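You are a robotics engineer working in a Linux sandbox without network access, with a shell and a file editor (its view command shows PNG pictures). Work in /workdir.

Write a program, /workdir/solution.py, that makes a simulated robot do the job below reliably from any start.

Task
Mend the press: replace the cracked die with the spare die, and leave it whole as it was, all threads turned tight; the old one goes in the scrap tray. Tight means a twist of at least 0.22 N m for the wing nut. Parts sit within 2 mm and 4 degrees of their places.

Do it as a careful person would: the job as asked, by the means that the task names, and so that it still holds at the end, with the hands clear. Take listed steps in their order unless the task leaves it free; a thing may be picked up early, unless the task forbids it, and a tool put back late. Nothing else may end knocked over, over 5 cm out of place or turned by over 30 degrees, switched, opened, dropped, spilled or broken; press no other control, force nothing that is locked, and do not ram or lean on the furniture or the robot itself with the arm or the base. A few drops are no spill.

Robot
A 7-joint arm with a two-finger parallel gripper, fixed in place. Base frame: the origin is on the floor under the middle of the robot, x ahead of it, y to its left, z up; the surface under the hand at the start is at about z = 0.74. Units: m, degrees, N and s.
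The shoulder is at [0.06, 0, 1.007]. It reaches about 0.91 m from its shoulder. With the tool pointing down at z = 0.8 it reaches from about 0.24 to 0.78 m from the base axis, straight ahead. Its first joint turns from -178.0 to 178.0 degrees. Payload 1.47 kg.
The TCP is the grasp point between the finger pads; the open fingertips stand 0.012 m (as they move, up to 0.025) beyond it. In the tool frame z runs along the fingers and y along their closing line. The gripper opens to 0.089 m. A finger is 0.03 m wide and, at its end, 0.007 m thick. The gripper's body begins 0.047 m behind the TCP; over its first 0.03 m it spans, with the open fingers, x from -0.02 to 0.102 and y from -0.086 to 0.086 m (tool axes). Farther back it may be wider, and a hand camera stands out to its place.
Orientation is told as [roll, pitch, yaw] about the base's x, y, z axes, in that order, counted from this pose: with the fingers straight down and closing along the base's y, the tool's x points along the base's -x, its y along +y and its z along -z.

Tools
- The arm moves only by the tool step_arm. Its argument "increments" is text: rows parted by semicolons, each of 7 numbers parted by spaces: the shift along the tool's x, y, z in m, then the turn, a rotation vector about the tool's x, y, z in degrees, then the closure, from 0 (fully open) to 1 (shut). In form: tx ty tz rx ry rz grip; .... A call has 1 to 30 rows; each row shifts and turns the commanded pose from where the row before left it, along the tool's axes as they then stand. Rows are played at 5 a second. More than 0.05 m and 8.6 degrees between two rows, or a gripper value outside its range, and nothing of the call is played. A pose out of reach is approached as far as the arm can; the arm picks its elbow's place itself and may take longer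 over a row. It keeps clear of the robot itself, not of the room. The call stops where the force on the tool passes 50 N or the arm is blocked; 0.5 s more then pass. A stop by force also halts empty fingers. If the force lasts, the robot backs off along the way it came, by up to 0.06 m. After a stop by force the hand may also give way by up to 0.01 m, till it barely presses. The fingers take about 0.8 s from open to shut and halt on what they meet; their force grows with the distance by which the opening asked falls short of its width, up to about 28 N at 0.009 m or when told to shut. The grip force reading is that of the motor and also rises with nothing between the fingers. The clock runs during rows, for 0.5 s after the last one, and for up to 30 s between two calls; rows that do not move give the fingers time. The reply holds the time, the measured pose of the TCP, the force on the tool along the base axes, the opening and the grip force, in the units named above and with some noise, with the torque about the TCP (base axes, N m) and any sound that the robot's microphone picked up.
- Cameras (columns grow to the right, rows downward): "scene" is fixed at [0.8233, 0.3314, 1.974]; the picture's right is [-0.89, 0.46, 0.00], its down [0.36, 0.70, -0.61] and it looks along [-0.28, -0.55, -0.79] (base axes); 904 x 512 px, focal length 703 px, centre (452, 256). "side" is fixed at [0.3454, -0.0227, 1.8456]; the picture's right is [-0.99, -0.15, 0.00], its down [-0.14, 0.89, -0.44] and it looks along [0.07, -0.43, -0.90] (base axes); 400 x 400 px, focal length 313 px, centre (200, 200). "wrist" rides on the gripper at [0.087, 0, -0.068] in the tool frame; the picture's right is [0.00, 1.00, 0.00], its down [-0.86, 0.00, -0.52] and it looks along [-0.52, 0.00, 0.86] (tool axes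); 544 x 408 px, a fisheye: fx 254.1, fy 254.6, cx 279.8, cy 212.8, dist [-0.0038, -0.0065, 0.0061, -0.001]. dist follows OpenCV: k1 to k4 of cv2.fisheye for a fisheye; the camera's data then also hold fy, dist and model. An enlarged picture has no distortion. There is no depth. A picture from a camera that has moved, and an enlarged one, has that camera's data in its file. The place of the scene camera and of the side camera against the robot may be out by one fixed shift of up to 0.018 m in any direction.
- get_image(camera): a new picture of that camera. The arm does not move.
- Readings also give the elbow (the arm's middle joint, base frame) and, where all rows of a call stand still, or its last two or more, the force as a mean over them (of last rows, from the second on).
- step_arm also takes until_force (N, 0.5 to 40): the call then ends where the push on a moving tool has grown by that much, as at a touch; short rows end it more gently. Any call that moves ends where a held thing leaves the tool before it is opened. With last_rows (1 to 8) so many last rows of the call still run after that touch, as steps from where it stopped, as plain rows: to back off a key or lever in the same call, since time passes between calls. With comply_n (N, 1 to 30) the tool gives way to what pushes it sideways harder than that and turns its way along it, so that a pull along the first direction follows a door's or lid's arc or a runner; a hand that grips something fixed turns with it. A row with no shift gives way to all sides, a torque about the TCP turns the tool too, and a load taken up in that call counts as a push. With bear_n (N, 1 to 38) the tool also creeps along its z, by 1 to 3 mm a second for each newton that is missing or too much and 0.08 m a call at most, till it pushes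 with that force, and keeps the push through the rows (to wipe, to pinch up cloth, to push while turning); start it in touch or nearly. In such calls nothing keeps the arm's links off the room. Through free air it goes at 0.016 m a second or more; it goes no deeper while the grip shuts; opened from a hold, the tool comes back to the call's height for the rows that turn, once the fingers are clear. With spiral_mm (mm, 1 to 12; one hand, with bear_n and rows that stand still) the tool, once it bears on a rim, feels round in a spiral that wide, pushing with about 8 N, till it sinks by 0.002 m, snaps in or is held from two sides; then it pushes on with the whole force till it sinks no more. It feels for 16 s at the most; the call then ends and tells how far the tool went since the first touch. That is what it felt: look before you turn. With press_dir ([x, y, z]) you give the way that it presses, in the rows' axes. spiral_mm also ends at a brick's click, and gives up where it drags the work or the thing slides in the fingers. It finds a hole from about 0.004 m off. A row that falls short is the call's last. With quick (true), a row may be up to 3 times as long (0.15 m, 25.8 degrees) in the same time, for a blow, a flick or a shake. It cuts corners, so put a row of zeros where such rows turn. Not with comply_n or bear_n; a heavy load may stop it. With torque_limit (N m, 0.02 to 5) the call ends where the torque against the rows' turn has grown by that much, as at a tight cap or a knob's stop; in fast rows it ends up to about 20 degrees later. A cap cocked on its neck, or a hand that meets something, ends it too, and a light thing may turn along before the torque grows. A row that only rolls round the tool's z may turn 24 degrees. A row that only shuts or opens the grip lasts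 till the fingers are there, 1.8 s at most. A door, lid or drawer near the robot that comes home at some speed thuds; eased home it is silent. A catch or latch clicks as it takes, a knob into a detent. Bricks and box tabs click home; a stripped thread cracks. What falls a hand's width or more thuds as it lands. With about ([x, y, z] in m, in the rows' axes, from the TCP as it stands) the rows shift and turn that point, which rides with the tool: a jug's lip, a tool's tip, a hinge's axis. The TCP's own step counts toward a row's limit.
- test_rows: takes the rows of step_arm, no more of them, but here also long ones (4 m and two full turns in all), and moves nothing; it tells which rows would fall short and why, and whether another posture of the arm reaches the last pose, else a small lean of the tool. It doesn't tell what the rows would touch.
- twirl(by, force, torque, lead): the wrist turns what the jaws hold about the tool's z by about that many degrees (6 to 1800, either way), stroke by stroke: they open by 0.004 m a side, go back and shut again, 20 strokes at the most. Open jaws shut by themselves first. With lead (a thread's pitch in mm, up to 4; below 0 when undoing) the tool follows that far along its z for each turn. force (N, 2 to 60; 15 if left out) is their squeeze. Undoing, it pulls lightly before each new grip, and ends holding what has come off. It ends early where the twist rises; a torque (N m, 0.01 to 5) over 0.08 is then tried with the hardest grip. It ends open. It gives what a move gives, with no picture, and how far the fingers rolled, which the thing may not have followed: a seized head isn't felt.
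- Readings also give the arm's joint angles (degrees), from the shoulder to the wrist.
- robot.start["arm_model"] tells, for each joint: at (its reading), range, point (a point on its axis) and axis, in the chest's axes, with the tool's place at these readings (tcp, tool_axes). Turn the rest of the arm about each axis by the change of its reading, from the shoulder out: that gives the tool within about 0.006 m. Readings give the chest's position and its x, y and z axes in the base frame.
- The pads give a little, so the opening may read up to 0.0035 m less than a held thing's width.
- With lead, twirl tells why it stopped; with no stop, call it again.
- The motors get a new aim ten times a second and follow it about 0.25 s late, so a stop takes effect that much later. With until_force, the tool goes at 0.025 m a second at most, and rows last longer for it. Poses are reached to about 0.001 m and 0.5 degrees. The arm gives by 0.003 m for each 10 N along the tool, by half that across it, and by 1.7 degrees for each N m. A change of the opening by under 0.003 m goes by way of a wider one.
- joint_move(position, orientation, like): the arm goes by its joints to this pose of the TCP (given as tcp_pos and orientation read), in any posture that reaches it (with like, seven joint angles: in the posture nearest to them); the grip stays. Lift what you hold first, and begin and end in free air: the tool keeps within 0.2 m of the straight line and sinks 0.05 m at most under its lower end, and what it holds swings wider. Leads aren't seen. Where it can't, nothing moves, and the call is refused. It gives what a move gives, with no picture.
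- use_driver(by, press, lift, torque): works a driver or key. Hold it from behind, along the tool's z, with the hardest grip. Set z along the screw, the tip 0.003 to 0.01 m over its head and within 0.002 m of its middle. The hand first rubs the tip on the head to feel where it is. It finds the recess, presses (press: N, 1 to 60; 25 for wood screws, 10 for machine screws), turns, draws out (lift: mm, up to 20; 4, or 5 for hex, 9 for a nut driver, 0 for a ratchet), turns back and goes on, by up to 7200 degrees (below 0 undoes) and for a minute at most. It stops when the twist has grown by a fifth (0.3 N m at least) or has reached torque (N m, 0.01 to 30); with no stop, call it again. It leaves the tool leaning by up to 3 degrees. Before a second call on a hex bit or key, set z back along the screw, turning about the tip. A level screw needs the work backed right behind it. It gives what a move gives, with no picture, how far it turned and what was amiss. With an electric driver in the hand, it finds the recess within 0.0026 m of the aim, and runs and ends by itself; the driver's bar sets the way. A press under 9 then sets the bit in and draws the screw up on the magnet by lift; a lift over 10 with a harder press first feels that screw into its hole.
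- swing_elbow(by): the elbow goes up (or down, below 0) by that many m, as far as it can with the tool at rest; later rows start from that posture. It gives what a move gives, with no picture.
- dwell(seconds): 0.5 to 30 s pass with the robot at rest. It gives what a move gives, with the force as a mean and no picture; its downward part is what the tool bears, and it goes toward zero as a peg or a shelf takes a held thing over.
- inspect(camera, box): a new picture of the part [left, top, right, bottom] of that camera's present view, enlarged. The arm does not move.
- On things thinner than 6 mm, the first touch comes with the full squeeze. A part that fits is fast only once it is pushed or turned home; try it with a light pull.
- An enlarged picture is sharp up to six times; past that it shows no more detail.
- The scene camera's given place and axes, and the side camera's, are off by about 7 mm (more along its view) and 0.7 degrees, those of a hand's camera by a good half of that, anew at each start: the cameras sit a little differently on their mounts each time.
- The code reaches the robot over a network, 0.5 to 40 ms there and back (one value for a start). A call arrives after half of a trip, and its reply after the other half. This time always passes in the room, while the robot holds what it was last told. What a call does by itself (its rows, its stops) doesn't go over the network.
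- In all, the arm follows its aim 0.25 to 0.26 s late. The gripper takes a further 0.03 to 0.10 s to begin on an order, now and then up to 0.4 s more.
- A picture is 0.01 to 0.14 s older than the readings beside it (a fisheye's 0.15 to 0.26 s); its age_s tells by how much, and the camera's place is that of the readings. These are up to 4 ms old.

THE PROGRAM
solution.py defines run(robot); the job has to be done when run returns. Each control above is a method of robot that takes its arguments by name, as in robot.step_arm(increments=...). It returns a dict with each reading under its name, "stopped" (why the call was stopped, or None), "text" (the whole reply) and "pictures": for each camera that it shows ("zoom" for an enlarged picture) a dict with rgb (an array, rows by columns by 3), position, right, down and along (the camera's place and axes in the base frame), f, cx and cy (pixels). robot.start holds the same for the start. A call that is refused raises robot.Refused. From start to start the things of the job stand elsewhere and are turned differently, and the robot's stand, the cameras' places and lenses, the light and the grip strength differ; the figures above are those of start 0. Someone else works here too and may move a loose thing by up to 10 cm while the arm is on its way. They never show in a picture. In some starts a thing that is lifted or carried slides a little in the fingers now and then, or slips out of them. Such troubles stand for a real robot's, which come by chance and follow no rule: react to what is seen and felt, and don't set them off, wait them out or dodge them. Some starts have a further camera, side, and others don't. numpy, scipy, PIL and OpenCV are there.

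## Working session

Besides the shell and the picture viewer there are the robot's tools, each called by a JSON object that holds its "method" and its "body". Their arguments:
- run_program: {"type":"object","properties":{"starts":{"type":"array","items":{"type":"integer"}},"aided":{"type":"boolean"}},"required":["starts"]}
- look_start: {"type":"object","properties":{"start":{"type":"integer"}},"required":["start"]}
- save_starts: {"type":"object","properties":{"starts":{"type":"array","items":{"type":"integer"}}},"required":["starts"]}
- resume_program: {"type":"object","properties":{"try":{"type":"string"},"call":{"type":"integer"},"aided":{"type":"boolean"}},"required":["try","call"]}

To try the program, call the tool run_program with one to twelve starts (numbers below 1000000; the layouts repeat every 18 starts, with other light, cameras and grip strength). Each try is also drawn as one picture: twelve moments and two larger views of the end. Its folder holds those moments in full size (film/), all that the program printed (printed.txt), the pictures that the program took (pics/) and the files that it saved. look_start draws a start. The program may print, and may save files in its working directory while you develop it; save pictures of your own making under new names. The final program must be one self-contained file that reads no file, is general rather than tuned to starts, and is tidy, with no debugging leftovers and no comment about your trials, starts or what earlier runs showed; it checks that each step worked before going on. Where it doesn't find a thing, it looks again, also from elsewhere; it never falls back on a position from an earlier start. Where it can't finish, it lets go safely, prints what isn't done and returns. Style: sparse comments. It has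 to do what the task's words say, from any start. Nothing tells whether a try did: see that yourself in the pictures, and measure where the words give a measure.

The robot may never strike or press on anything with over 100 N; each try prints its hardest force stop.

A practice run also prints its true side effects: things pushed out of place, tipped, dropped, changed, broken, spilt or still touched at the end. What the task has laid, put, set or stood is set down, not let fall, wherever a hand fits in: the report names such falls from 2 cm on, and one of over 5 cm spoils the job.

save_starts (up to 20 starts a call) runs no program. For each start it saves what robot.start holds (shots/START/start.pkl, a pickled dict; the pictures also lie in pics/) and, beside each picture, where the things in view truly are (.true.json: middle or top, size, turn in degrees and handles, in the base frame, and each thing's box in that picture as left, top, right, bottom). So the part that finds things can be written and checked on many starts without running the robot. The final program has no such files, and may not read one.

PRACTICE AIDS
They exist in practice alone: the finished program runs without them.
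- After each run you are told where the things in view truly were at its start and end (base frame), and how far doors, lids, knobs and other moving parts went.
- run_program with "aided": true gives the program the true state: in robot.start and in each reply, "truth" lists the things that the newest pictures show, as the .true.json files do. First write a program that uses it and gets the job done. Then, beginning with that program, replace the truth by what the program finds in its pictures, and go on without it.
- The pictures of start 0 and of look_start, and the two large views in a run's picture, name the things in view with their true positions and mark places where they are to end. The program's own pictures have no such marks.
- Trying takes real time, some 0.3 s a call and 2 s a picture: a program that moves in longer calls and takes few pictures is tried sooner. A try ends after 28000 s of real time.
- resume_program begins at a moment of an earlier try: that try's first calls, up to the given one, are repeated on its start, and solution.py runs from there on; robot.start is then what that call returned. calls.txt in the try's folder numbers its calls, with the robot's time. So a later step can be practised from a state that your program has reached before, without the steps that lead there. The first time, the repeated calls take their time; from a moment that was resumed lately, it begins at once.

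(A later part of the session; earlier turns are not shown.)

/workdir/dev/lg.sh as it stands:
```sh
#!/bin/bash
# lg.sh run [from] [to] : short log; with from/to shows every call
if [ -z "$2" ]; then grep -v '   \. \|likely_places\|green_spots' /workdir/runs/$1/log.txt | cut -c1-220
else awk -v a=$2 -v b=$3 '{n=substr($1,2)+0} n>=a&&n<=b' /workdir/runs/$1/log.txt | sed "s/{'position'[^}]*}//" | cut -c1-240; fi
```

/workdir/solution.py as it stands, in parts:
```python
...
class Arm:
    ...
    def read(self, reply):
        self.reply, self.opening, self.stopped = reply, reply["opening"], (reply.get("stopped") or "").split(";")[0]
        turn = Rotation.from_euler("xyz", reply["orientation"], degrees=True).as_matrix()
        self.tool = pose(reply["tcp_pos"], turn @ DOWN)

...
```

```bash
cd /workdir; grep "=====" runs/035_start256/log.txt | cut -c1-50 | tr '\n' ';'; echo; dev/lg.sh 035_start256 36 80 | cut -c1-175; echo ...; dev/lg.sh 035_start256 385 450 | cut -c1-175
```

```text
[0 0] ===== 0 find_press press;[20 28] ===== 1 find scrap tray;[31 42] ===== 2 find spare die;[41 59] ===== 3 clear_away second wing nut;[115 195] ===== 4 clear_away first wing nut;[190 333] ===== 5 clear_away bridge;[209 360] ===== 6 clear_away barrel;[228 392] ===== 7 clear_away cracked die;[254 428] ===== 8 put_on spare die;[277 464] ===== 9 put_on barrel;[297 494] ===== 10 put_on bridge;[316 523] ===== 11 put_on first wing nut;[333 548] ===== 12 find first wing nut;[352 577] ===== 13 put_on first wing nut;[371 625] ===== 14 put_on first wing nut;[441 751] ===== 15 put_on second wing nut;[514 878] ===== 16 tighten second wing nut;[533 896] ===== 17 tighten first wing nut;[554 917] ===== 18 tighten second wing nut;[578 945] ===== 19 tighten first wing nut;[610 982] ===== 20 tighten second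 wing nut;[634 1007] ===== 21 tighten first wing nut;
[36 55]    . step_ 2  [0.5327, -0.3204, 1.0401] [-0.2, -0.1, 146.1] F [-0.01, 0.03, -0.39] M [0.01, 0.01, 0.0] op 0.0001 j -1.1 -0.5  
[38 58]    . joint 1  [0.487, -0.3167, 1.0397] [-0.3, 0.0, 26.1] F [-0.1, 0.8, -1.1] M [-0.02, 0.0, 0.03] op 0.0001 j -3.2 117.1  
[39 59]    . step_ 2  [0.4872, -0.3167, 1.0398] [-0.3, 0.0, 26.2] F [-0.37, 0.05, -0.01] M [0.01, 0.01, 0.0] op 0.0001 j -3.2 117.0  
[40 59] recognise spare die [ 511.1  -305.18  751.9 ] 0.86 tilt 0 (1.3s) [0.88 0.88 0.75 0.75 0.88 0.75 0.88 0.5 ]
[41 59] find spare die [ 509.9  -310.86  750.9 ] yaw 3.5 tilt 0.0 | err [-0.1   0.14 -0.1 ] yaw -0.5 truetilt 0 (2.6s) [0.88 0.88 0.75 0.75 0.88 0.75 0.88 0.5 ]
[41 59] ===== 3 clear_away second wing nut
[41 59] choose second wing nut (-135, 'lean', 0, 'w', 0.004, 'tcp', array([ 0. ,  0. , 38.9]), array([ 409.53, -402.76,  917.9 ]), 45, 0) (0.0s) []
[42 61]    . step_ 2  [0.4871, -0.3167, 1.0399] [-0.3, 0.0, 26.2] F [0.04, 0.03, 0.1] M [-0.01, -0.01, -0.01] op 0.0221 j -3.2 117.0  
[43 63]    . joint 1  [0.4092, -0.4028, 1.0394] [-0.2, 0.1, 45.0] F [0.1, -0.2, 0.2] M [-0.03, 0.0, 0.0] op 0.0221 j -2.0 85.7  
[44 64]    . step_ 3  [0.4095, -0.4026, 0.9903] [-0.2, 0.2, 45.0] F [0.7, -0.1, 0.3] M [0.04, 0.03, -0.01] op 0.0221 j -2.4 85.7  
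[45 64] sight second wing nut True [ 409.38 -403.13  928.75] yaw 45.2 tilt 0.0 | err [-0.62 -0.13 -0.25] yaw 0.2 truetilt 0 (0.1s) [0.73]
[46 65]    . step_ 2  [0.4089, -0.4034, 0.9903] [-0.2, 0.2, 45.0] F [0.0, 0.8, 0.3] M [0.04, -0.01, -0.02] op 0.0221 j -2.5 85.6  
[47 67]    . step_ 7 {'until_force': 5} [0.4095, -0.403, 0.9566] [-0.2, 0.2, 45.0] F [0.5, -0.3, 0.6] M [0.0, -0.01, 0.03] op 0.0221 j -2.7 85.6  
[47 67] settle [ 0.12  0.13 -0.2 ] [-0.28 -0.   -0.19] (0.0s) []
[48 68]    . step_ 2  [0.4096, -0.4032, 0.9562] [-0.2, 0.2, 45.0] F [0.46, -0.62, 0.0] M [-0.02, -0.04, -0.02] op 0.0041 j -2.7 85.6  
[49 70]    . step_ 8  [0.4101, -0.4027, 0.9566] [0.1, 0.3, -139.1] F [3.0, 0.3, 0.1] M [-0.02, 0.01, -0.04] op 0.0041 j 14.0 -87.8  
[50 73]    . step_ 11  [0.4093, -0.4035, 0.9694] [-0.2, 0.0, 40.6] F [0.1, 0.2, -0.6] M [0.0, 0.0, 0.01] op 0.0219 j -5.5 89.4  
[51 74]    . step_ 3  [0.4096, -0.4033, 0.9577] [-0.2, 0.0, 40.9] F [-0.2, 0.5, -0.2] M [0.01, -0.01, -0.01] op 0.0219 j -5.5 89.1  
[52 76]    . step_ 2  [0.4096, -0.4033, 0.9575] [-0.1, 0.0, 40.9] F [0.06, 0.27, 0.07] M [0.0, 0.06, 0.02] op 0.0041 j -5.5 89.1  
[53 78]    . step_ 8  [0.4103, -0.4026, 0.958] [0.1, 0.1, -139.4] F [2.3, 0.4, -0.9] M [-0.03, 0.0, -0.02] op 0.0041 j 11.0 -87.9  
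[54 81]    . step_ 11  [0.409, -0.4037, 0.97] [-0.1, -0.2, 39.8] F [0.0, 0.3, 0.3] M [-0.01, 0.01, 0.01] op 0.022 j -4.1 90.2  
[55 82]    . step_ 3  [0.409, -0.4031, 0.9574] [-0.1, -0.2, 40.6] F [-1.1, -0.5, -0.1] M [0.0, -0.02, 0.01] op 0.022 j -4.1 89.4  
[56 83]    . step_ 2  [0.4092, -0.4035, 0.9584] [-0.1, -0.2, 40.6] F [0.36, -0.52, -0.03] M [-0.04, 0.0, 0.02] op 0.0042 j -4.1 89.4  
[57 85]    . step_ 8  [0.4104, -0.4025, 0.9588] [0.0, -0.1, -139.5] F [2.6, 0.4, -0.2] M [-0.02, 0.02, -0.07] op 0.0042 j 12.8 -87.2  
[58 88]    . step_ 11  [0.4093, -0.4031, 0.9706] [0.0, -0.2, 40.0] F [-0.6, -0.2, 0.9] M [0.03, 0.01, -0.02] op 0.022 j -1.8 90.5  
[59 90]    . step_ 3  [0.4093, -0.4032, 0.9587] [0.2, -0.2, 40.8] F [1.4, -0.1, -0.7] M [0.0, 0.01, -0.03] op 0.022 j -1.8 89.6  
[60 91]    . step_ 2  [0.4094, -0.4034, 0.9587] [0.1, -0.2, 40.8] F [0.29, -0.37, -0.02] M [-0.01, -0.03, 0.02] op 0.0036 j -1.8 89.6  
[61 93]    . step_ 8  [0.4102, -0.4025, 0.9594] [0.2, -0.1, -139.2] F [2.2, 0.4, 0.0] M [-0.05, -0.01, -0.01] op 0.0036 j 14.9 -87.1  
[62 96]    . step_ 11  [0.4096, -0.4024, 0.9718] [0.2, 0.1, 40.3] F [0.1, 0.4, -0.5] M [-0.02, 0.06, 0.01] op 0.022 j -0.3 90.7  
[63 97]    . step_ 3  [0.4095, -0.4031, 0.9592] [0.1, 0.0, 40.7] F [0.3, 0.0, 0.4] M [-0.02, -0.03, 0.02] op 0.022 j -0.4 90.1  
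[64 99]    . step_ 2  [0.4095, -0.4032, 0.9591] [0.0, 0.0, 40.7] F [0.22, 0.36, 0.09] M [0.0, -0.02, 0.01] op 0.0037 j -0.4 90.2  
[65 101]    . step_ 9  [0.4103, -0.4023, 0.9597] [0.1, 0.1, -138.7] F [3.0, 0.8, 0.1] M [0.01, 0.02, -0.01] op 0.0037 j 16.3 -87.7  
[66 104]    . step_ 11  [0.4098, -0.4035, 0.9721] [-0.2, 0.0, 40.8] F [-0.1, 0.0, 0.1] M [0.03, -0.03, -0.03] op 0.0221 j 1.3 90.3  
[67 106]    . step_ 3  [0.409, -0.4035, 0.9595] [-0.2, 0.0, 41.1] F [-0.3, 0.8, 0.2] M [-0.01, -0.02, 0.0] op 0.0221 j 1.2 90.0  
[68 107]    . step_ 2  [0.409, -0.4035, 0.9595] [-0.2, 0.0, 41.0] F [-0.13, 0.28, -0.07] M [0.0, -0.04, 0.01] op 0.0041 j 1.2 90.0  
[69 109]    . step_ 9  [0.4104, -0.4019, 0.9602] [0.2, 0.1, -138.6] F [2.4, 1.1, 0.5] M [-0.02, -0.03, -0.08] op 0.0041 j 17.4 -87.5  
[70 112]    . step_ 11  [0.41, -0.4033, 0.9724] [0.0, 0.1, 40.9] F [0.1, -0.9, 0.6] M [0.02, 0.02, -0.02] op 0.0222 j 2.4 90.5  
[71 114]    . step_ 3  [0.4097, -0.4034, 0.9604] [-0.1, 0.1, 41.7] F [-0.2, -0.8, 1.1] M [0.02, 0.0, 0.04] op 0.0222 j 2.3 89.7  
[72 115]    . step_ 2  [0.4095, -0.4033, 0.9605] [0.0, 0.1, 41.7] F [-0.05, 0.17, 0.22] M [0.0, 0.05, 0.02] op 0.004 j 2.3 89.7  
[73 117]    . step_ 8  [0.41, -0.4027, 0.9611] [0.1, 0.2, -138.1] F [2.8, 0.2, 0.0] M [-0.01, 0.03, -0.04] op 0.004 j 18.6 -87.8  
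[74 120]    . step_ 11  [0.4093, -0.4028, 0.9731] [0.1, -0.1, 41.0] F [-0.5, -0.2, -0.1] M [-0.03, -0.05, -0.02] op 0.0219 j 3.7 90.4  
[75 121]    . step_ 3  [0.4097, -0.4031, 0.9611] [0.0, -0.1, 41.8] F [0.0, -0.7, 0.6] M [-0.01, 0.04, -0.06] op 0.0219 j 3.6 89.6  
[76 122]    . step_ 2  [0.4097, -0.4031, 0.961] [0.0, -0.1, 41.8] F [0.19, -0.32, 0.09] M [-0.01, -0.03, 0.0] op 0.004 j 3.6 89.6  
[77 125]    . step_ 8  [0.4102, -0.4027, 0.9616] [-0.1, -0.1, -138.3] F [0.7, 2.6, 0.3] M [0.01, 0.02, -0.02] op 0.004 j 18.9 -87.4  
[78 128]    . step_ 11  [0.4094, -0.403, 0.9739] [-0.2, -0.1, 41.5] F [0.0, 0.0, 0.3] M [0.01, -0.03, -0.02] op 0.0221 j 3.1 89.8  
[79 129]    . step_ 3  [0.4091, -0.4032, 0.9618] [-0.2, -0.1, 41.8] F [0.3, -0.1, 0.5] M [0.0, -0.02, -0.02] op 0.0221 j 2.9 89.5  
[80 130]    . step_ 2  [0.4093, -0.4033, 0.9616] [-0.2, -0.1, 41.8] F [0.21, -0.09, 0.34] M [-0.04, -0.02, 0.02] op 0.0039 j 2.9 89.5  
...
[385 643]    . step_ 2  [0.3235, -0.4866, 0.9892] [-0.1, -0.2, 45.0] F [0.5, 0.0, -0.8] M [0.01, 0.03, 0.0] op 0.0041 j -4.9 72.4  
[386 646]    . step_ 9 {'until_force': 3} [0.3232, -0.4869, 0.9712] [-0.1, -0.2, 45.0] F [0.2, 0.3, 0.1] M [-0.01, 0.0, 0.06] op 0.0041 j -5.1 72.2  
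[386 646] settle [-0.02  0.01 -0.4 ] [-0.07 -0.21 -0.05] (0.0s) []
[387 647]    . step_ 10 {'until_force': 3} [0.3235, -0.4871, 0.9642] [-0.2, -0.1, 45.0] F [0.5, -0.8, -0.6] M [0.01, 0.03, -0.02] op 0.0041 j -5.1 72.2 STOP stopped in row 5: 
[388 648]    . step_ 1  [0.3235, -0.4871, 0.9642] [-0.2, -0.1, 45.0] F [-0.6, 0.1, 2.9] M [0.02, 0.03, 0.03] op 0.0041 j -5.2 72.2  
[389 650]    . step_ 8 {'torque_limit': 0.2} [0.3234, -0.4869, 0.964] [0.1, -0.2, -15.3] F [0.5, -0.2, 3.4] M [-0.01, 0.0, 0.07] op 0.0041 j -13.3 130.8  
[390 651]    . step_ 3  [0.3234, -0.4869, 0.964] [0.2, -0.1, -15.2] F [1.56, -4.2, -6.08] M [-0.1, -0.08, 0.01] op 0.0041 j -13.3 130.7  
[391 652]    . step_ 1  [0.3234, -0.4869, 0.964] [0.0, -0.2, -15.2] F [1.9, -2.7, -0.1] M [-0.03, 0.04, -0.02] op 0.0041 j -13.3 130.7  
[391 652] comes_up False () 7.29 (0.0s) []
[392 655]    . step_ 11  [0.3227, -0.4869, 0.9759] [-0.1, 0.0, 165.4] F [-1.0, -0.2, -0.6] M [0.01, 0.01, 0.0] op 0.0221 j 5.6 -46.0  
[393 656]    . step_ 3  [0.3231, -0.4867, 0.9639] [-0.2, 0.1, 164.6] F [0.1, -1.0, -0.1] M [-0.03, 0.03, 0.01] op 0.0221 j 5.4 -45.3  
[394 658]    . step_ 2  [0.323, -0.4869, 0.964] [-0.1, 0.1, 164.6] F [0.06, -0.43, 0.19] M [-0.04, 0.0, 0.04] op 0.004 j 5.3 -45.2  
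[395 659]    . step_ 7 {'torque_limit': 0.2} [0.3242, -0.4865, 0.9635] [-0.4, 0.0, 29.3] F [2.2, -0.8, 1.1] M [0.0, 0.02, 0.05] op 0.004 j -8.7 87.4  
[396 663]    . step_ 11  [0.3233, -0.4858, 0.9762] [-0.1, 0.0, -150.2] F [0.1, 0.3, 0.5] M [-0.04, 0.01, 0.0] op 0.0219 j 10.1 -89.4  
[397 664]    . step_ 3  [0.3233, -0.4862, 0.9635] [-0.1, 0.0, -150.5] F [0.0, 0.3, -0.2] M [0.04, -0.01, -0.01] op 0.0219 j 9.9 -89.0  
[398 665]    . step_ 2  [0.323, -0.4873, 0.9636] [-0.1, 0.0, -150.5] F [0.55, -1.11, 0.16] M [0.0, 0.01, -0.02] op 0.0038 j 9.8 -89.0  
[399 668]    . step_ 8 {'torque_limit': 0.2} [0.3241, -0.4868, 0.9631] [-0.2, -0.1, 30.5] F [2.9, 1.0, -0.4] M [0.04, -0.06, 0.01] op 0.0038 j -9.7 85.8  
[400 670]    . step_ 11  [0.3231, -0.4864, 0.9759] [-0.1, 0.2, -149.3] F [0.2, -0.3, 0.6] M [0.06, 0.02, -0.05] op 0.022 j 9.0 -90.6  
[401 672]    . step_ 3  [0.3238, -0.4865, 0.9633] [-0.2, 0.2, -149.6] F [0.4, 0.3, 0.5] M [0.01, -0.02, 0.01] op 0.022 j 8.9 -90.2  
[402 673]    . step_ 2  [0.324, -0.4868, 0.9635] [0.0, -0.1, -149.6] F [0.63, -0.23, -0.18] M [-0.03, 0.01, 0.04] op 0.0042 j 8.8 -90.0  
[403 675]    . step_ 9 {'torque_limit': 0.2} [0.3232, -0.4872, 0.9626] [0.1, 0.0, 30.5] F [0.1, -1.0, -0.2] M [0.01, -0.02, 0.02] op 0.0042 j -11.1 85.6  
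[404 678]    . step_ 11  [0.3229, -0.4868, 0.9754] [0.2, 0.0, -149.4] F [-0.2, -0.8, 0.2] M [0.01, 0.01, -0.01] op 0.0221 j 7.9 -90.7  
[405 679]    . step_ 3  [0.3232, -0.4867, 0.9631] [0.1, 0.0, -149.7] F [0.4, 0.0, -0.1] M [0.03, -0.02, 0.01] op 0.0221 j 7.7 -90.3  
[406 681]    . step_ 2  [0.3236, -0.4868, 0.9629] [0.2, 0.0, -149.7] F [0.23, -0.54, -0.1] M [-0.01, 0.0, 0.02] op 0.0038 j 7.7 -90.3  
[407 683]    . step_ 9 {'torque_limit': 0.2} [0.3233, -0.4869, 0.9621] [0.0, 0.0, 30.2] F [1.0, -0.8, 0.2] M [0.01, -0.02, 0.02] op 0.0038 j -11.5 85.8  
[408 686]    . step_ 11  [0.3228, -0.4856, 0.9737] [0.1, 0.0, -149.5] F [0.0, 0.5, 0.2] M [0.03, 0.0, 0.0] op 0.0219 j 7.5 -90.5  
[409 687]    . step_ 3  [0.3235, -0.4869, 0.9613] [0.1, 0.0, -149.9] F [-0.7, 0.0, -0.7] M [-0.03, 0.02, 0.02] op 0.0219 j 7.3 -90.2  
[410 688]    . step_ 2  [0.3235, -0.4868, 0.9621] [0.1, 0.0, -149.9] F [-0.17, -0.19, -0.25] M [0.02, 0.01, -0.06] op 0.004 j 7.3 -90.1  
[411 691]    . step_ 9 {'torque_limit': 0.2} [0.3234, -0.4868, 0.9614] [-0.1, -0.1, 30.2] F [2.6, -1.4, -0.1] M [-0.02, 0.01, 0.04] op 0.004 j -11.9 85.7  
[412 694]    . step_ 11  [0.3237, -0.4867, 0.9733] [0.2, 0.0, -149.7] F [0.8, -0.2, 0.2] M [-0.05, 0.0, -0.02] op 0.022 j 7.3 -90.5  
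[413 695]    . step_ 3  [0.3235, -0.4863, 0.9613] [0.1, 0.0, -149.7] F [-0.3, -0.3, 0.5] M [0.01, 0.01, 0.01] op 0.022 j 7.1 -90.4  
[414 696]    . step_ 2  [0.3236, -0.4865, 0.9613] [0.2, 0.0, -149.7] F [0.12, -0.5, 0.01] M [-0.03, 0.0, 0.02] op 0.0038 j 7.1 -90.4  
[415 699]    . step_ 9 {'torque_limit': 0.2} [0.3231, -0.4872, 0.9607] [0.0, 0.0, 30.1] F [-0.2, -2.3, -1.5] M [-0.04, -0.02, -0.01] op 0.0038 j -12.0 85.8  
[416 702]    . step_ 11  [0.3232, -0.4868, 0.9726] [0.1, 0.1, -149.9] F [0.1, -0.3, -0.4] M [0.0, -0.01, -0.04] op 0.0221 j 7.3 -90.3  
[417 703]    . step_ 3  [0.3227, -0.4866, 0.9606] [0.0, 0.0, -150.0] F [0.9, -0.6, 0.0] M [-0.01, 0.02, -0.02] op 0.0221 j 7.1 -90.1  
[418 704]    . step_ 2  [0.3228, -0.4868, 0.9605] [0.1, 0.0, -149.6] F [0.6, -0.65, 0.15] M [-0.02, -0.02, 0.08] op 0.0039 j 7.2 -90.5  
[419 708]    . step_ 9 {'torque_limit': 0.2} [0.3233, -0.4866, 0.9599] [0.0, 0.0, 29.6] F [0.0, -0.3, 0.3] M [0.0, -0.01, 0.0] op 0.0039 j -12.0 86.4  
[420 711]    . step_ 11  [0.3232, -0.487, 0.9721] [0.0, 0.0, -150.2] F [-0.1, -0.7, -0.2] M [0.03, -0.02, -0.03] op 0.0222 j 6.9 -90.1  
[421 712]    . step_ 3  [0.3226, -0.4872, 0.9595] [0.0, 0.1, -150.7] F [0.4, -0.3, -0.6] M [0.01, -0.02, -0.01] op 0.0222 j 6.7 -89.6  
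[422 714]    . step_ 2  [0.3225, -0.4871, 0.9595] [0.0, 0.1, -150.8] F [-0.01, 0.15, -0.08] M [0.0, -0.02, -0.05] op 0.004 j 6.7 -89.5  
[423 717]    . step_ 8 {'torque_limit': 0.2} [0.3239, -0.4863, 0.959] [-0.1, 0.0, 30.0] F [0.9, -0.1, -0.6] M [-0.02, 0.0, 0.01] op 0.004 j -13.0 85.7  
[424 720]    . step_ 11  [0.3232, -0.4868, 0.9717] [0.1, 0.1, -150.0] F [-1.2, 0.1, -0.3] M [-0.01, -0.02, 0.01] op 0.0222 j 6.3 -90.4  
[425 722]    . step_ 3  [0.3236, -0.4864, 0.9595] [0.1, 0.1, -150.1] F [0.4, -0.1, 0.0] M [0.01, -0.01, -0.04] op 0.0222 j 6.2 -90.3  
[426 723]    . step_ 2  [0.3239, -0.4864, 0.9594] [0.1, 0.1, -149.6] F [0.06, -0.23, 0.15] M [0.0, -0.02, -0.02] op 0.0041 j 6.2 -90.8  
[427 725]    . step_ 9 {'torque_limit': 0.2} [0.3226, -0.487, 0.959] [0.0, 0.1, 29.2] F [-2.6, -0.8, 0.8] M [0.0, -0.02, 0.0] op 0.0041 j -13.5 86.4  
[428 728]    . step_ 11  [0.323, -0.4865, 0.971] [0.2, 0.1, -150.6] F [0.1, 0.8, 0.3] M [-0.01, -0.01, 0.02] op 0.022 j 2.4 -90.7  
[429 730]    . step_ 3  [0.3237, -0.4863, 0.9587] [0.0, 0.1, -151.0] F [-1.2, -0.8, 0.2] M [0.03, -0.01, 0.01] op 0.022 j 2.2 -90.2  
[430 731]    . step_ 2  [0.3237, -0.4865, 0.9588] [0.1, 0.1, -151.0] F [-0.04, -0.74, 0.02] M [0.0, 0.0, -0.02] op 0.0043 j 2.2 -90.2  
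[431 733]    . step_ 9 {'torque_limit': 0.2} [0.3228, -0.4869, 0.9581] [0.0, 0.1, 28.9] F [-2.2, 1.4, 0.5] M [0.02, 0.03, 0.02] op 0.0043 j -17.4 85.8  
[432 736]    . step_ 11  [0.3232, -0.4868, 0.9703] [0.2, 0.1, -150.8] F [0.4, 0.9, 0.2] M [0.01, 0.0, 0.03] op 0.0219 j 2.2 -90.4  
[433 737]    . step_ 3  [0.3235, -0.4862, 0.9578] [0.1, 0.1, -151.1] F [0.0, 0.2, -0.1] M [0.0, 0.02, 0.0] op 0.0219 j 2.1 -90.1  
[434 739]    . step_ 2  [0.3235, -0.4863, 0.9578] [0.2, 0.1, -151.2] F [0.19, -0.5, 0.04] M [-0.01, 0.0, -0.02] op 0.0041 j 2.1 -90.1  
[435 741]    . step_ 9 {'torque_limit': 0.2} [0.3228, -0.487, 0.9572] [0.0, 0.1, 28.4] F [-1.3, -1.3, -0.8] M [-0.01, -0.04, 0.0] op 0.0041 j -17.4 86.4  
[436 744]    . step_ 11  [0.3229, -0.487, 0.9695] [0.2, 0.1, -150.8] F [-0.2, -0.3, -0.9] M [0.0, -0.01, 0.01] op 0.0221 j 2.3 -90.4  
[437 745]    . step_ 3  [0.3236, -0.4867, 0.958] [0.2, 0.1, -151.6] F [-0.5, -0.1, 0.3] M [0.0, 0.01, 0.01] op 0.0221 j 2.2 -89.6  
[438 746]    . step_ 2  [0.3234, -0.4864, 0.9578] [0.1, 0.1, -151.7] F [-0.45, 0.85, -0.06] M [0.07, 0.01, -0.01] op 0.0041 j 2.2 -89.5  
[439 748]    . step_ 6 {'torque_limit': 0.2} [0.3228, -0.4871, 0.9577] [0.1, 0.1, 74.7] F [0.0, -3.5, -0.1] M [0.05, -0.01, 0.07] op 0.0041 j -10.8 41.5  
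[440 750]    . step_ 2  [0.3231, -0.4866, 0.9576] [0.1, 0.1, 74.9] F [-0.13, -0.56, -0.13] M [-0.03, 0.04, 0.0] op 0.0219 j -10.7 41.3  
[441 751]    . step_ 4  [0.3233, -0.4867, 0.99] [0.0, 0.1, 74.9] F [-0.6, 0.3, 0.4] M [0.0, 0.0, 0.03] op 0.0219 j -11.1 41.5  
[441 751] ===== 15 put_on second wing nut
[441 751] choose second wing nut (-90, 'lean', 0, 'w', 0.004, 'tcp', array([-0. ,  0. , 38.9]), array([ 407.96, -401.85,  917.9 ]), 45, 0) (0.2s) []
[442 752]    . step_ 2  [0.3233, -0.4867, 0.9898] [0.1, 0.1, 74.9] F [0.3, 0.01, 0.1] M [-0.02, 0.0, -0.01] op 0.0219 j -11.1 41.5  
[443 753]    . step_ 2  [0.3239, -0.4868, 1.0396] [0.1, 0.1, 74.9] F [0.2, -1.0, -0.4] M [0.04, -0.01, -0.01] op 0.0219 j -11.5 41.6  
[444 754]    . joint 1  [0.2174, -0.3649, 1.0396] [0.1, 0.2, 90.5] F [-0.1, -0.2, -0.2] M [0.0, -0.03, -0.03] op 0.0219 j -1.2 23.3  
[445 757]    . step_ 9  [0.2167, -0.3651, 0.8117] [0.2, 0.0, 90.4] F [0.7, -0.1, 0.0] M [0.02, -0.01, -0.02] op 0.0219 j -3.5 23.0  
[446 757] sight second wing nut True [ 216.67 -365.3   750.75] yaw 90.2 tilt 0.0 | err [-0.33 -0.3  -0.25] yaw 0.2 truetilt 0 (0.1s) [0.74]
[447 758]    . step_ 2  [0.2167, -0.3651, 0.8117] [0.2, 0.0, 90.4] F [0.1, 0.6, -0.3] M [-0.03, -0.01, 0.02] op 0.0219 j -3.4 23.0  
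[448 760]    . step_ 7 {'until_force': 5} [0.2169, -0.365, 0.7782] [0.2, 0.0, 90.4] F [-0.8, 0.2, -0.2] M [0.02, -0.03, 0.02] op 0.0219 j -3.6 22.5  
[448 760] settle [ 0.23  0.3  -0.6 ] [-0.    0.2   0.16] (0.0s) []
[449 761]    . step_ 2  [0.217, -0.3649, 0.7782] [0.2, 0.0, 90.4] F [0.19, -0.01, 0.05] M [0.02, 0.0, 0.02] op 0.004 j -3.6 22.5  
[450 763]    . step_ 6 {'until_force': 14} [0.2174, -0.3653, 0.8017] [0.2, 0.0, 90.4] F [-0.1, -0.8, -0.7] M [0.0, 0.0, 0.0] op 0.004 j -4.0 22.8  
```

```bash
cd /workdir; grep -n "open(\|truth\|Dev\b\|pickle\|imwrite\|np.save\|time.sleep\|import " solution.py; grep -n "print(" solution.py; python3 - <<'E'
import ast,re
src=open('/workdir/solution.py').read(); t=ast.parse(src)
names=[n.name for n in ast.walk(t) if isinstance(n,(ast.FunctionDef,ast.ClassDef))]
print('unused:',[n for n in names if len(re.findall(r'\b'+n+r'\b',src))<2])
E
cmp solution.py dev/cand_043.py && echo same
```

```text
2:from collections import Counter
3:from functools import cached_property, lru_cache
4:from itertools import product
6:import cv2
7:import numpy as np
8:from scipy.spatial.transform import Rotation
1623:            print(f"Setback: {trouble}")
1648:    print("Not done: " + "; ".join(undone) if undone else "The press is mended.")
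unused: []
same
```

{"method": "run_program", "body": {"starts": [298,299,300,301,302,303,304,305,306,307,308,309], "aided": false}}

```text
start 298: the program ran to its end; ended at 1204 s after 735 calls; force stops 0; side effects: none; picture: runs/044_start298/film.png
truly, at the start (base frame, m): spare die middle [0.663, -0.32, 0.751], turned 6.0 degrees; brass barrel middle [0.474, -0.481, 0.862], turned -135.0 degrees; press bridge middle [0.474, -0.481, 0.936], turned -135.0 degrees; wing nut middle [0.516, -0.439, 0.929], turned -135.0 degrees; wing nut middle [0.431, -0.523, 0.929], turned -135.0 degrees; scrap tray top [0.315, -0.633, 0.744], turned -135.0 degrees
truly, at the end (base frame, m): spare die middle [0.473, -0.48, 0.815], turned -75.0 degrees; brass barrel middle [0.473, -0.48, 0.862], turned -136.0 degrees; press bridge middle [0.472, -0.48, 0.936], turned -135.0 degrees; wing nut middle [0.516, -0.438, 0.929], turned 3.0 degrees; wing nut middle [0.43, -0.522, 0.929], turned 10.0 degrees; cracked die middle [0.313, -0.633, 0.755], turned -90.0 degrees; scrap tray top [0.315, -0.633, 0.744], turned -135.0 degrees; press stand middle [0.473, -0.48, 0.836], turned -135.0 degrees; scrap tray middle [0.315, -0.633, 0.755], turned -135.0 degrees
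Setback: stopped in row 11: the held thing left the tool
Setback: the first wing nut is not where it should be
Setback: stopped in row 12: the held thing left the tool
The press is mended.

start 299: the program ran to its end; ended at 926 s after 612 calls; force stops 0; side effects: none; picture: runs/044_start299/film.png
truly, at the start (base frame, m): spare die middle [0.534, -0.37, 0.751], turned 57.0 degrees; brass barrel middle [0.438, -0.516, 0.862], turned -135.0 degrees; press bridge middle [0.438, -0.516, 0.936], turned -135.0 degrees; wing nut middle [0.481, -0.474, 0.929], turned -135.0 degrees; wing nut middle [0.396, -0.559, 0.929], turned -135.0 degrees; scrap tray top [0.279, -0.668, 0.744], turned -135.0 degrees
truly, at the end (base frame, m): spare die middle [0.437, -0.515, 0.815], turned 45.0 degrees; brass barrel middle [0.437, -0.515, 0.862], turned -135.0 degrees; press bridge middle [0.437, -0.514, 0.936], turned -135.0 degrees; wing nut middle [0.48, -0.473, 0.929], turned -180.0 degrees; wing nut middle [0.395, -0.558, 0.929], turned -171.0 degrees; cracked die middle [0.28, -0.669, 0.755], turned -90.0 degrees; scrap tray top [0.279, -0.668, 0.744], turned -135.0 degrees; press stand middle [0.437, -0.515, 0.836], turned -135.0 degrees; scrap tray middle [0.279, -0.668, 0.755], turned -135.0 degrees
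The press is mended.

start 300: the program ran to its end; ended at 1421 s after 800 calls; force stops 0; side effects: none; picture: runs/044_start300/film.png
truly, at the start (base frame, m): spare die middle [0.626, -0.361, 0.751], turned -174.0 degrees; brass barrel middle [0.403, -0.41, 0.862], turned -135.0 degrees; press bridge middle [0.403, -0.41, 0.936], turned -135.0 degrees; wing nut middle [0.445, -0.368, 0.929], turned -135.0 degrees; wing nut middle [0.361, -0.453, 0.929], turned -135.0 degrees; scrap tray top [0.244, -0.562, 0.744], turned -135.0 degrees; press stand middle [0.403, -0.41, 0.836], turned -135.0 degrees
truly, at the end (base frame, m): spare die middle [0.397, -0.41, 0.815], turned 15.0 degrees; brass barrel middle [0.397, -0.411, 0.862], turned -135.0 degrees; press bridge middle [0.398, -0.411, 0.936], turned 45.0 degrees; wing nut middle [0.44, -0.368, 0.929], turned 7.0 degrees; wing nut middle [0.356, -0.453, 0.929], turned -173.0 degrees; cracked die middle [0.244, -0.562, 0.755], turned -90.0 degrees; scrap tray top [0.244, -0.562, 0.744], turned -135.0 degrees; press stand middle [0.398, -0.41, 0.836], turned -135.0 degrees; scrap tray middle [0.244, -0.562, 0.755], turned -135.0 degrees
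Setback: stopped in row 9: the held thing left the tool
Setback: the held thing left the tool
The press is mended.

start 301: the program ran to its end; ended at 994 s after 655 calls; force stops 0; side effects: none; picture: runs/044_start301/film.png
truly, at the start (base frame, m): spare die middle [0.582, -0.272, 0.751], turned -110.0 degrees; brass barrel middle [0.438, -0.375, 0.862], turned -135.0 degrees; press bridge middle [0.438, -0.375, 0.936], turned -135.0 degrees; wing nut middle [0.481, -0.332, 0.929], turned -135.0 degrees; wing nut middle [0.396, -0.417, 0.929], turned -135.0 degrees; scrap tray top [0.279, -0.527, 0.744], turned -135.0 degrees
truly, at the end (base frame, m): spare die middle [0.437, -0.374, 0.815], turned -75.0 degrees; brass barrel middle [0.437, -0.374, 0.862], turned -135.0 degrees; press bridge middle [0.437, -0.374, 0.936], turned -135.0 degrees; wing nut middle [0.479, -0.331, 0.929], turned -179.0 degrees; wing nut middle [0.395, -0.416, 0.929], turned -175.0 degrees; cracked die middle [0.279, -0.528, 0.755], turned 180.0 degrees; scrap tray top [0.279, -0.527, 0.744], turned -135.0 degrees; press stand middle [0.437, -0.374, 0.836], turned -135.0 degrees; scrap tray middle [0.279, -0.527, 0.755], turned -135.0 degrees
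Setback: the barrel is not where it should be
The press is mended.

start 302: the program ran to its end; ended at 933 s after 628 calls; force stops 0; side effects: none; picture: runs/044_start302/film.png
truly, at the start (base frame, m): spare die middle [0.517, -0.319, 0.751], turned 18.0 degrees; brass barrel middle [0.438, -0.446, 0.862], turned -135.0 degrees; press bridge middle [0.438, -0.446, 0.936], turned -135.0 degrees; wing nut middle [0.481, -0.403, 0.929], turned -135.0 degrees; wing nut middle [0.396, -0.488, 0.929], turned -135.0 degrees; scrap tray top [0.279, -0.598, 0.744], turned -135.0 degrees; press stand middle [0.438, -0.446, 0.836], turned -135.0 degrees
truly, at the end (base frame, m): spare die middle [0.436, -0.444, 0.815], turned 105.0 degrees; brass barrel middle [0.436, -0.445, 0.862], turned -135.0 degrees; press bridge middle [0.437, -0.444, 0.936], turned -135.0 degrees; wing nut middle [0.48, -0.402, 0.929], turned -1.0 degrees; wing nut middle [0.395, -0.487, 0.929], turned -172.0 degrees; cracked die middle [0.28, -0.598, 0.755], turned -90.0 degrees; scrap tray top [0.279, -0.598, 0.744], turned -135.0 degrees; press stand middle [0.437, -0.445, 0.836], turned -135.0 degrees; scrap tray middle [0.279, -0.598, 0.755], turned -135.0 degrees
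The press is mended.

start 303: the program ran to its end; ended at 1044 s after 705 calls; force stops 0; side effects: none; picture: runs/044_start303/film.png
truly, at the start (base frame, m): spare die middle [0.165, -0.377, 0.751], turned -139.0 degrees; brass barrel middle [0.368, -0.516, 0.862], turned -135.0 degrees; press bridge middle [0.368, -0.516, 0.936], turned -135.0 degrees; wing nut middle [0.41, -0.474, 0.929], turned -135.0 degrees; wing nut middle [0.325, -0.559, 0.929], turned -135.0 degrees; scrap tray top [0.208, -0.668, 0.744], turned -135.0 degrees; press stand middle [0.368, -0.516, 0.836], turned -135.0 degrees
truly, at the end (base frame, m): spare die middle [0.367, -0.516, 0.815], turned 165.0 degrees; brass barrel middle [0.367, -0.516, 0.862], turned -132.0 degrees; press bridge middle [0.367, -0.516, 0.936], turned -135.0 degrees; wing nut middle [0.409, -0.473, 0.929], turned -179.0 degrees; wing nut middle [0.325, -0.558, 0.929], turned -175.0 degrees; cracked die middle [0.209, -0.669, 0.755], turned -91.0 degrees; scrap tray top [0.208, -0.668, 0.744], turned -135.0 degrees; press stand middle [0.367, -0.516, 0.836], turned -135.0 degrees; scrap tray middle [0.208, -0.668, 0.755], turned -135.0 degrees
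Setback: the spare die is not where it should be
Setback: stopped in row 9: the held thing left the tool
The press is mended.

start 304: the program ran to its end; ended at 914 s after 608 calls; force stops 0; side effects: none; picture: runs/044_start304/film.png
truly, at the start (base frame, m): spare die middle [0.438, -0.119, 0.751], turned 55.0 degrees; brass barrel middle [0.438, -0.375, 0.862], turned -135.0 degrees; press bridge middle [0.438, -0.375, 0.936], turned -135.0 degrees; wing nut middle [0.481, -0.332, 0.929], turned -135.0 degrees; wing nut middle [0.396, -0.417, 0.929], turned -135.0 degrees; scrap tray top [0.279, -0.527, 0.744], turned -135.0 degrees; press stand middle [0.438, -0.375, 0.836], turned -135.0 degrees; scrap tray middle [0.279, -0.527, 0.755], turned -135.0 degrees
truly, at the end (base frame, m): spare die middle [0.436, -0.373, 0.815], turned -75.0 degrees; brass barrel middle [0.436, -0.373, 0.862], turned -135.0 degrees; press bridge middle [0.437, -0.373, 0.936], turned -135.0 degrees; wing nut middle [0.479, -0.331, 0.929], turned -176.0 degrees; wing nut middle [0.395, -0.416, 0.929], turned -171.0 degrees; cracked die middle [0.279, -0.527, 0.755], turned 180.0 degrees; scrap tray top [0.279, -0.527, 0.744], turned -135.0 degrees; press stand middle [0.437, -0.373, 0.836], turned -135.0 degrees; scrap tray middle [0.279, -0.527, 0.755], turned -135.0 degrees
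The press is mended.

start 305: the program ran to its end; ended at 985 s after 650 calls; force stops 0; side effects: none; picture: runs/044_start305/film.png
truly, at the start (base frame, m): spare die middle [0.282, -0.371, 0.751], turned 62.0 degrees; brass barrel middle [0.332, -0.552, 0.862], turned -135.0 degrees; press bridge middle [0.332, -0.552, 0.936], turned -135.0 degrees; wing nut middle [0.375, -0.509, 0.929], turned -135.0 degrees; wing nut middle [0.29, -0.594, 0.929], turned -135.0 degrees; scrap tray top [0.173, -0.704, 0.744], turned -135.0 degrees; press stand middle [0.332, -0.552, 0.836], turned -135.0 degrees
truly, at the end (base frame, m): spare die middle [0.332, -0.551, 0.815], turned 45.0 degrees; brass barrel middle [0.332, -0.55, 0.862], turned -134.0 degrees; press bridge middle [0.331, -0.55, 0.936], turned -135.0 degrees; wing nut middle [0.374, -0.508, 0.929], turned -174.0 degrees; wing nut middle [0.289, -0.593, 0.929], turned -170.0 degrees; cracked die middle [0.174, -0.704, 0.755], turned -90.0 degrees; scrap tray top [0.173, -0.704, 0.744], turned -135.0 degrees; press stand middle [0.332, -0.551, 0.836], turned -135.0 degrees; scrap tray middle [0.173, -0.704, 0.755], turned -135.0 degrees
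Setback: the second wing nut does not take the thread
The press is mended.

start 306: the program ran to its end; ended at 921 s after 600 calls; force stops 0; side effects: none; picture: runs/044_start306/film.png
truly, at the start (base frame, m): spare die middle [0.519, -0.54, 0.751], turned -83.0 degrees; brass barrel middle [0.332, -0.481, 0.862], turned -135.0 degrees; press bridge middle [0.332, -0.481, 0.936], turned -135.0 degrees; wing nut middle [0.375, -0.438, 0.929], turned -135.0 degrees; wing nut middle [0.29, -0.523, 0.929], turned -135.0 degrees; scrap tray top [0.173, -0.633, 0.744], turned -135.0 degrees; press stand middle [0.332, -0.481, 0.836], turned -135.0 degrees
truly, at the end (base frame, m): spare die middle [0.332, -0.481, 0.815], turned -75.0 degrees; brass barrel middle [0.331, -0.48, 0.862], turned -135.0 degrees; press bridge middle [0.331, -0.48, 0.936], turned -135.0 degrees; wing nut middle [0.374, -0.438, 0.929], turned -176.0 degrees; wing nut middle [0.289, -0.523, 0.929], turned -176.0 degrees; cracked die middle [0.173, -0.633, 0.755], turned -90.0 degrees; scrap tray top [0.173, -0.633, 0.744], turned -135.0 degrees; press stand middle [0.332, -0.48, 0.836], turned -135.0 degrees; scrap tray middle [0.173, -0.633, 0.755], turned -135.0 degrees
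The press is mended.

start 307: the program ran to its end; ended at 955 s after 615 calls; force stops 0; side effects: none; picture: runs/044_start307/film.png
truly, at the start (base frame, m): spare die middle [0.618, -0.457, 0.751], turned 43.0 degrees; brass barrel middle [0.438, -0.516, 0.862], turned -135.0 degrees; press bridge middle [0.438, -0.516, 0.936], turned -135.0 degrees; wing nut middle [0.481, -0.474, 0.929], turned -135.0 degrees; wing nut middle [0.396, -0.559, 0.929], turned -135.0 degrees; scrap tray top [0.279, -0.668, 0.744], turned -135.0 degrees
truly, at the end (base frame, m): spare die middle [0.437, -0.516, 0.815], turned -16.0 degrees; brass barrel middle [0.437, -0.516, 0.862], turned -135.0 degrees; press bridge middle [0.437, -0.516, 0.936], turned -135.0 degrees; wing nut middle [0.48, -0.473, 0.929], turned -179.0 degrees; wing nut middle [0.395, -0.558, 0.929], turned -171.0 degrees; cracked die middle [0.28, -0.668, 0.755], turned -90.0 degrees; scrap tray top [0.279, -0.668, 0.744], turned -135.0 degrees; press stand middle [0.437, -0.516, 0.836], turned -135.0 degrees; scrap tray middle [0.279, -0.668, 0.755], turned -135.0 degrees
The press is mended.

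start 308: the program ran to its end; ended at 1025 s after 680 calls; force stops 0; side effects: none; picture: runs/044_start308/film.png
truly, at the start (base frame, m): spare die middle [0.487, -0.262, 0.751], turned 121.0 degrees; brass barrel middle [0.403, -0.41, 0.862], turned -135.0 degrees; press bridge middle [0.403, -0.41, 0.936], turned -135.0 degrees; wing nut middle [0.445, -0.368, 0.929], turned -135.0 degrees; wing nut middle [0.361, -0.453, 0.929], turned -135.0 degrees; scrap tray top [0.244, -0.562, 0.744], turned -135.0 degrees
truly, at the end (base frame, m): spare die middle [0.402, -0.41, 0.815], turned 105.0 degrees; brass barrel middle [0.402, -0.41, 0.862], turned -135.0 degrees; press bridge middle [0.402, -0.409, 0.936], turned -135.0 degrees; wing nut middle [0.445, -0.367, 0.929], turned -5.0 degrees; wing nut middle [0.36, -0.452, 0.929], turned -172.0 degrees; cracked die middle [0.244, -0.562, 0.755], turned -90.0 degrees; scrap tray top [0.244, -0.562, 0.744], turned -135.0 degrees; press stand middle [0.402, -0.409, 0.836], turned -135.0 degrees; scrap tray middle [0.244, -0.562, 0.755], turned -135.0 degrees
Setback: the barrel is not where it should be
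The press is mended.

start 309: the program ran to its end; ended at 985 s after 649 calls; force stops 0; side effects: none; picture: runs/044_start309/film.png
truly, at the start (base frame, m): spare die middle [0.467, -0.307, 0.751], turned 22.0 degrees; brass barrel middle [0.474, -0.481, 0.862], turned -135.0 degrees; press bridge middle [0.474, -0.481, 0.936], turned -135.0 degrees; wing nut middle [0.516, -0.439, 0.929], turned -135.0 degrees; wing nut middle [0.431, -0.523, 0.929], turned -135.0 degrees; scrap tray top [0.315, -0.633, 0.744], turned -135.0 degrees
truly, at the end (base frame, m): spare die middle [0.473, -0.481, 0.815], turned -15.0 degrees; brass barrel middle [0.474, -0.48, 0.862], turned -135.0 degrees; press bridge middle [0.473, -0.48, 0.936], turned -135.0 degrees; wing nut middle [0.516, -0.438, 0.929], turned 4.0 degrees; wing nut middle [0.431, -0.523, 0.929], turned -175.0 degrees; cracked die middle [0.315, -0.633, 0.755], turned -90.0 degrees; scrap tray top [0.315, -0.633, 0.744], turned -135.0 degrees; press stand middle [0.473, -0.481, 0.836], turned -135.0 degrees; scrap tray middle [0.315, -0.633, 0.755], turned -135.0 degrees
Setback: the bridge is not where it should be
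The press is mended.
```

```bash
cd /workdir
python3 - <<'E'
import cv2,glob,numpy as np
ims=[]
for s in range(298,310):
    im=cv2.imread(f'runs/044_start{s}/film.png')
    c=cv2.resize(im[600:,640:],(520,325),interpolation=cv2.INTER_AREA); cv2.putText(c,str(s),(5,20),0,0.7,(0,255,255),2); ims.append(c)
cv2.imwrite('/tmp/ends.png',np.vstack([np.hstack(ims[i:i+3]) for i in range(0,12,3)]))
E
ls runs/044_start300/pics | grep png | tr '\n' ' '; cat runs/04[34]_start*/printed.txt | grep -c "left the tool"; grep -l "left the tool" runs/04[34]_start*/printed.txt
```

```text
000_scene.png 000_side.png 000_wrist.png 003_wrist.png 007_wrist.png 008_zoom.png 012_wrist.png 013_zoom.png 016_wrist.png 017_zoom.png 029_zoom.png 032_zoom.png 036_zoom.png 037_wrist.png 041_zoom.png 044_zoom.png 048_zoom.png 049_wrist.png 055_zoom.png 140_zoom.png 146_zoom.png 152_zoom.png 224_zoom.png 231_zoom.png 236_zoom.png 246_zoom.png 252_zoom.png 257_zoom.png 267_zoom.png 273_zoom.png 279_zoom.png 287_zoom.png 292_zoom.png 296_zoom.png 302_zoom.png 308_zoom.png 319_wrist.png 323_wrist.png 326_wrist.png 329_zoom.png 332_zoom.png 335_zoom.png 336_wrist.png 341_zoom.png 349_zoom.png 356_zoom.png 361_zoom.png 369_zoom.png 376_zoom.png 381_zoom.png 389_zoom.png 397_zoom.png 402_zoom.png 413_wrist.png 416_wrist.png 420_wrist.png 423_zoom.png 426_zoom.png 429_zoom.png 433_zoom.png 436_zoom.png 439_zoom.png 442_zoom.png 446_zoom.png 449_zoom.png 452_wrist.png 455_wrist.png 458_wrist.png 462_zoom.png 465_zoom.png 468_zoom.png 471_zoom.png 474_zoom.png 477_zoom.png 481_zoom.png 484_zoom.png 487_zoom.png 490_wrist.png 493_wrist.png 496_wrist.png 500_wrist.png 503_wrist.png 506_wrist.png 509_zoom.png 512_zoom.png 515_zoom.png 519_zoom.png 522_zoom.png 525_zoom.png 526_wrist.png 530_zoom.png 540_zoom.png 546_zoom.png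 551_zoom.png 559_zoom.png 567_zoom.png 572_zoom.png 578_zoom.png 587_zoom.png 654_zoom.png 662_zoom.png 724_zoom.png 750_zoom.png 772_zoom.png 793_zoom.png 831_zoom.png 850_zoom.png 12
runs/043_start289/printed.txt
runs/043_start291/printed.txt
runs/043_start294/printed.txt
runs/044_start298/printed.txt
runs/044_start300/printed.txt
runs/044_start303/printed.txt
```

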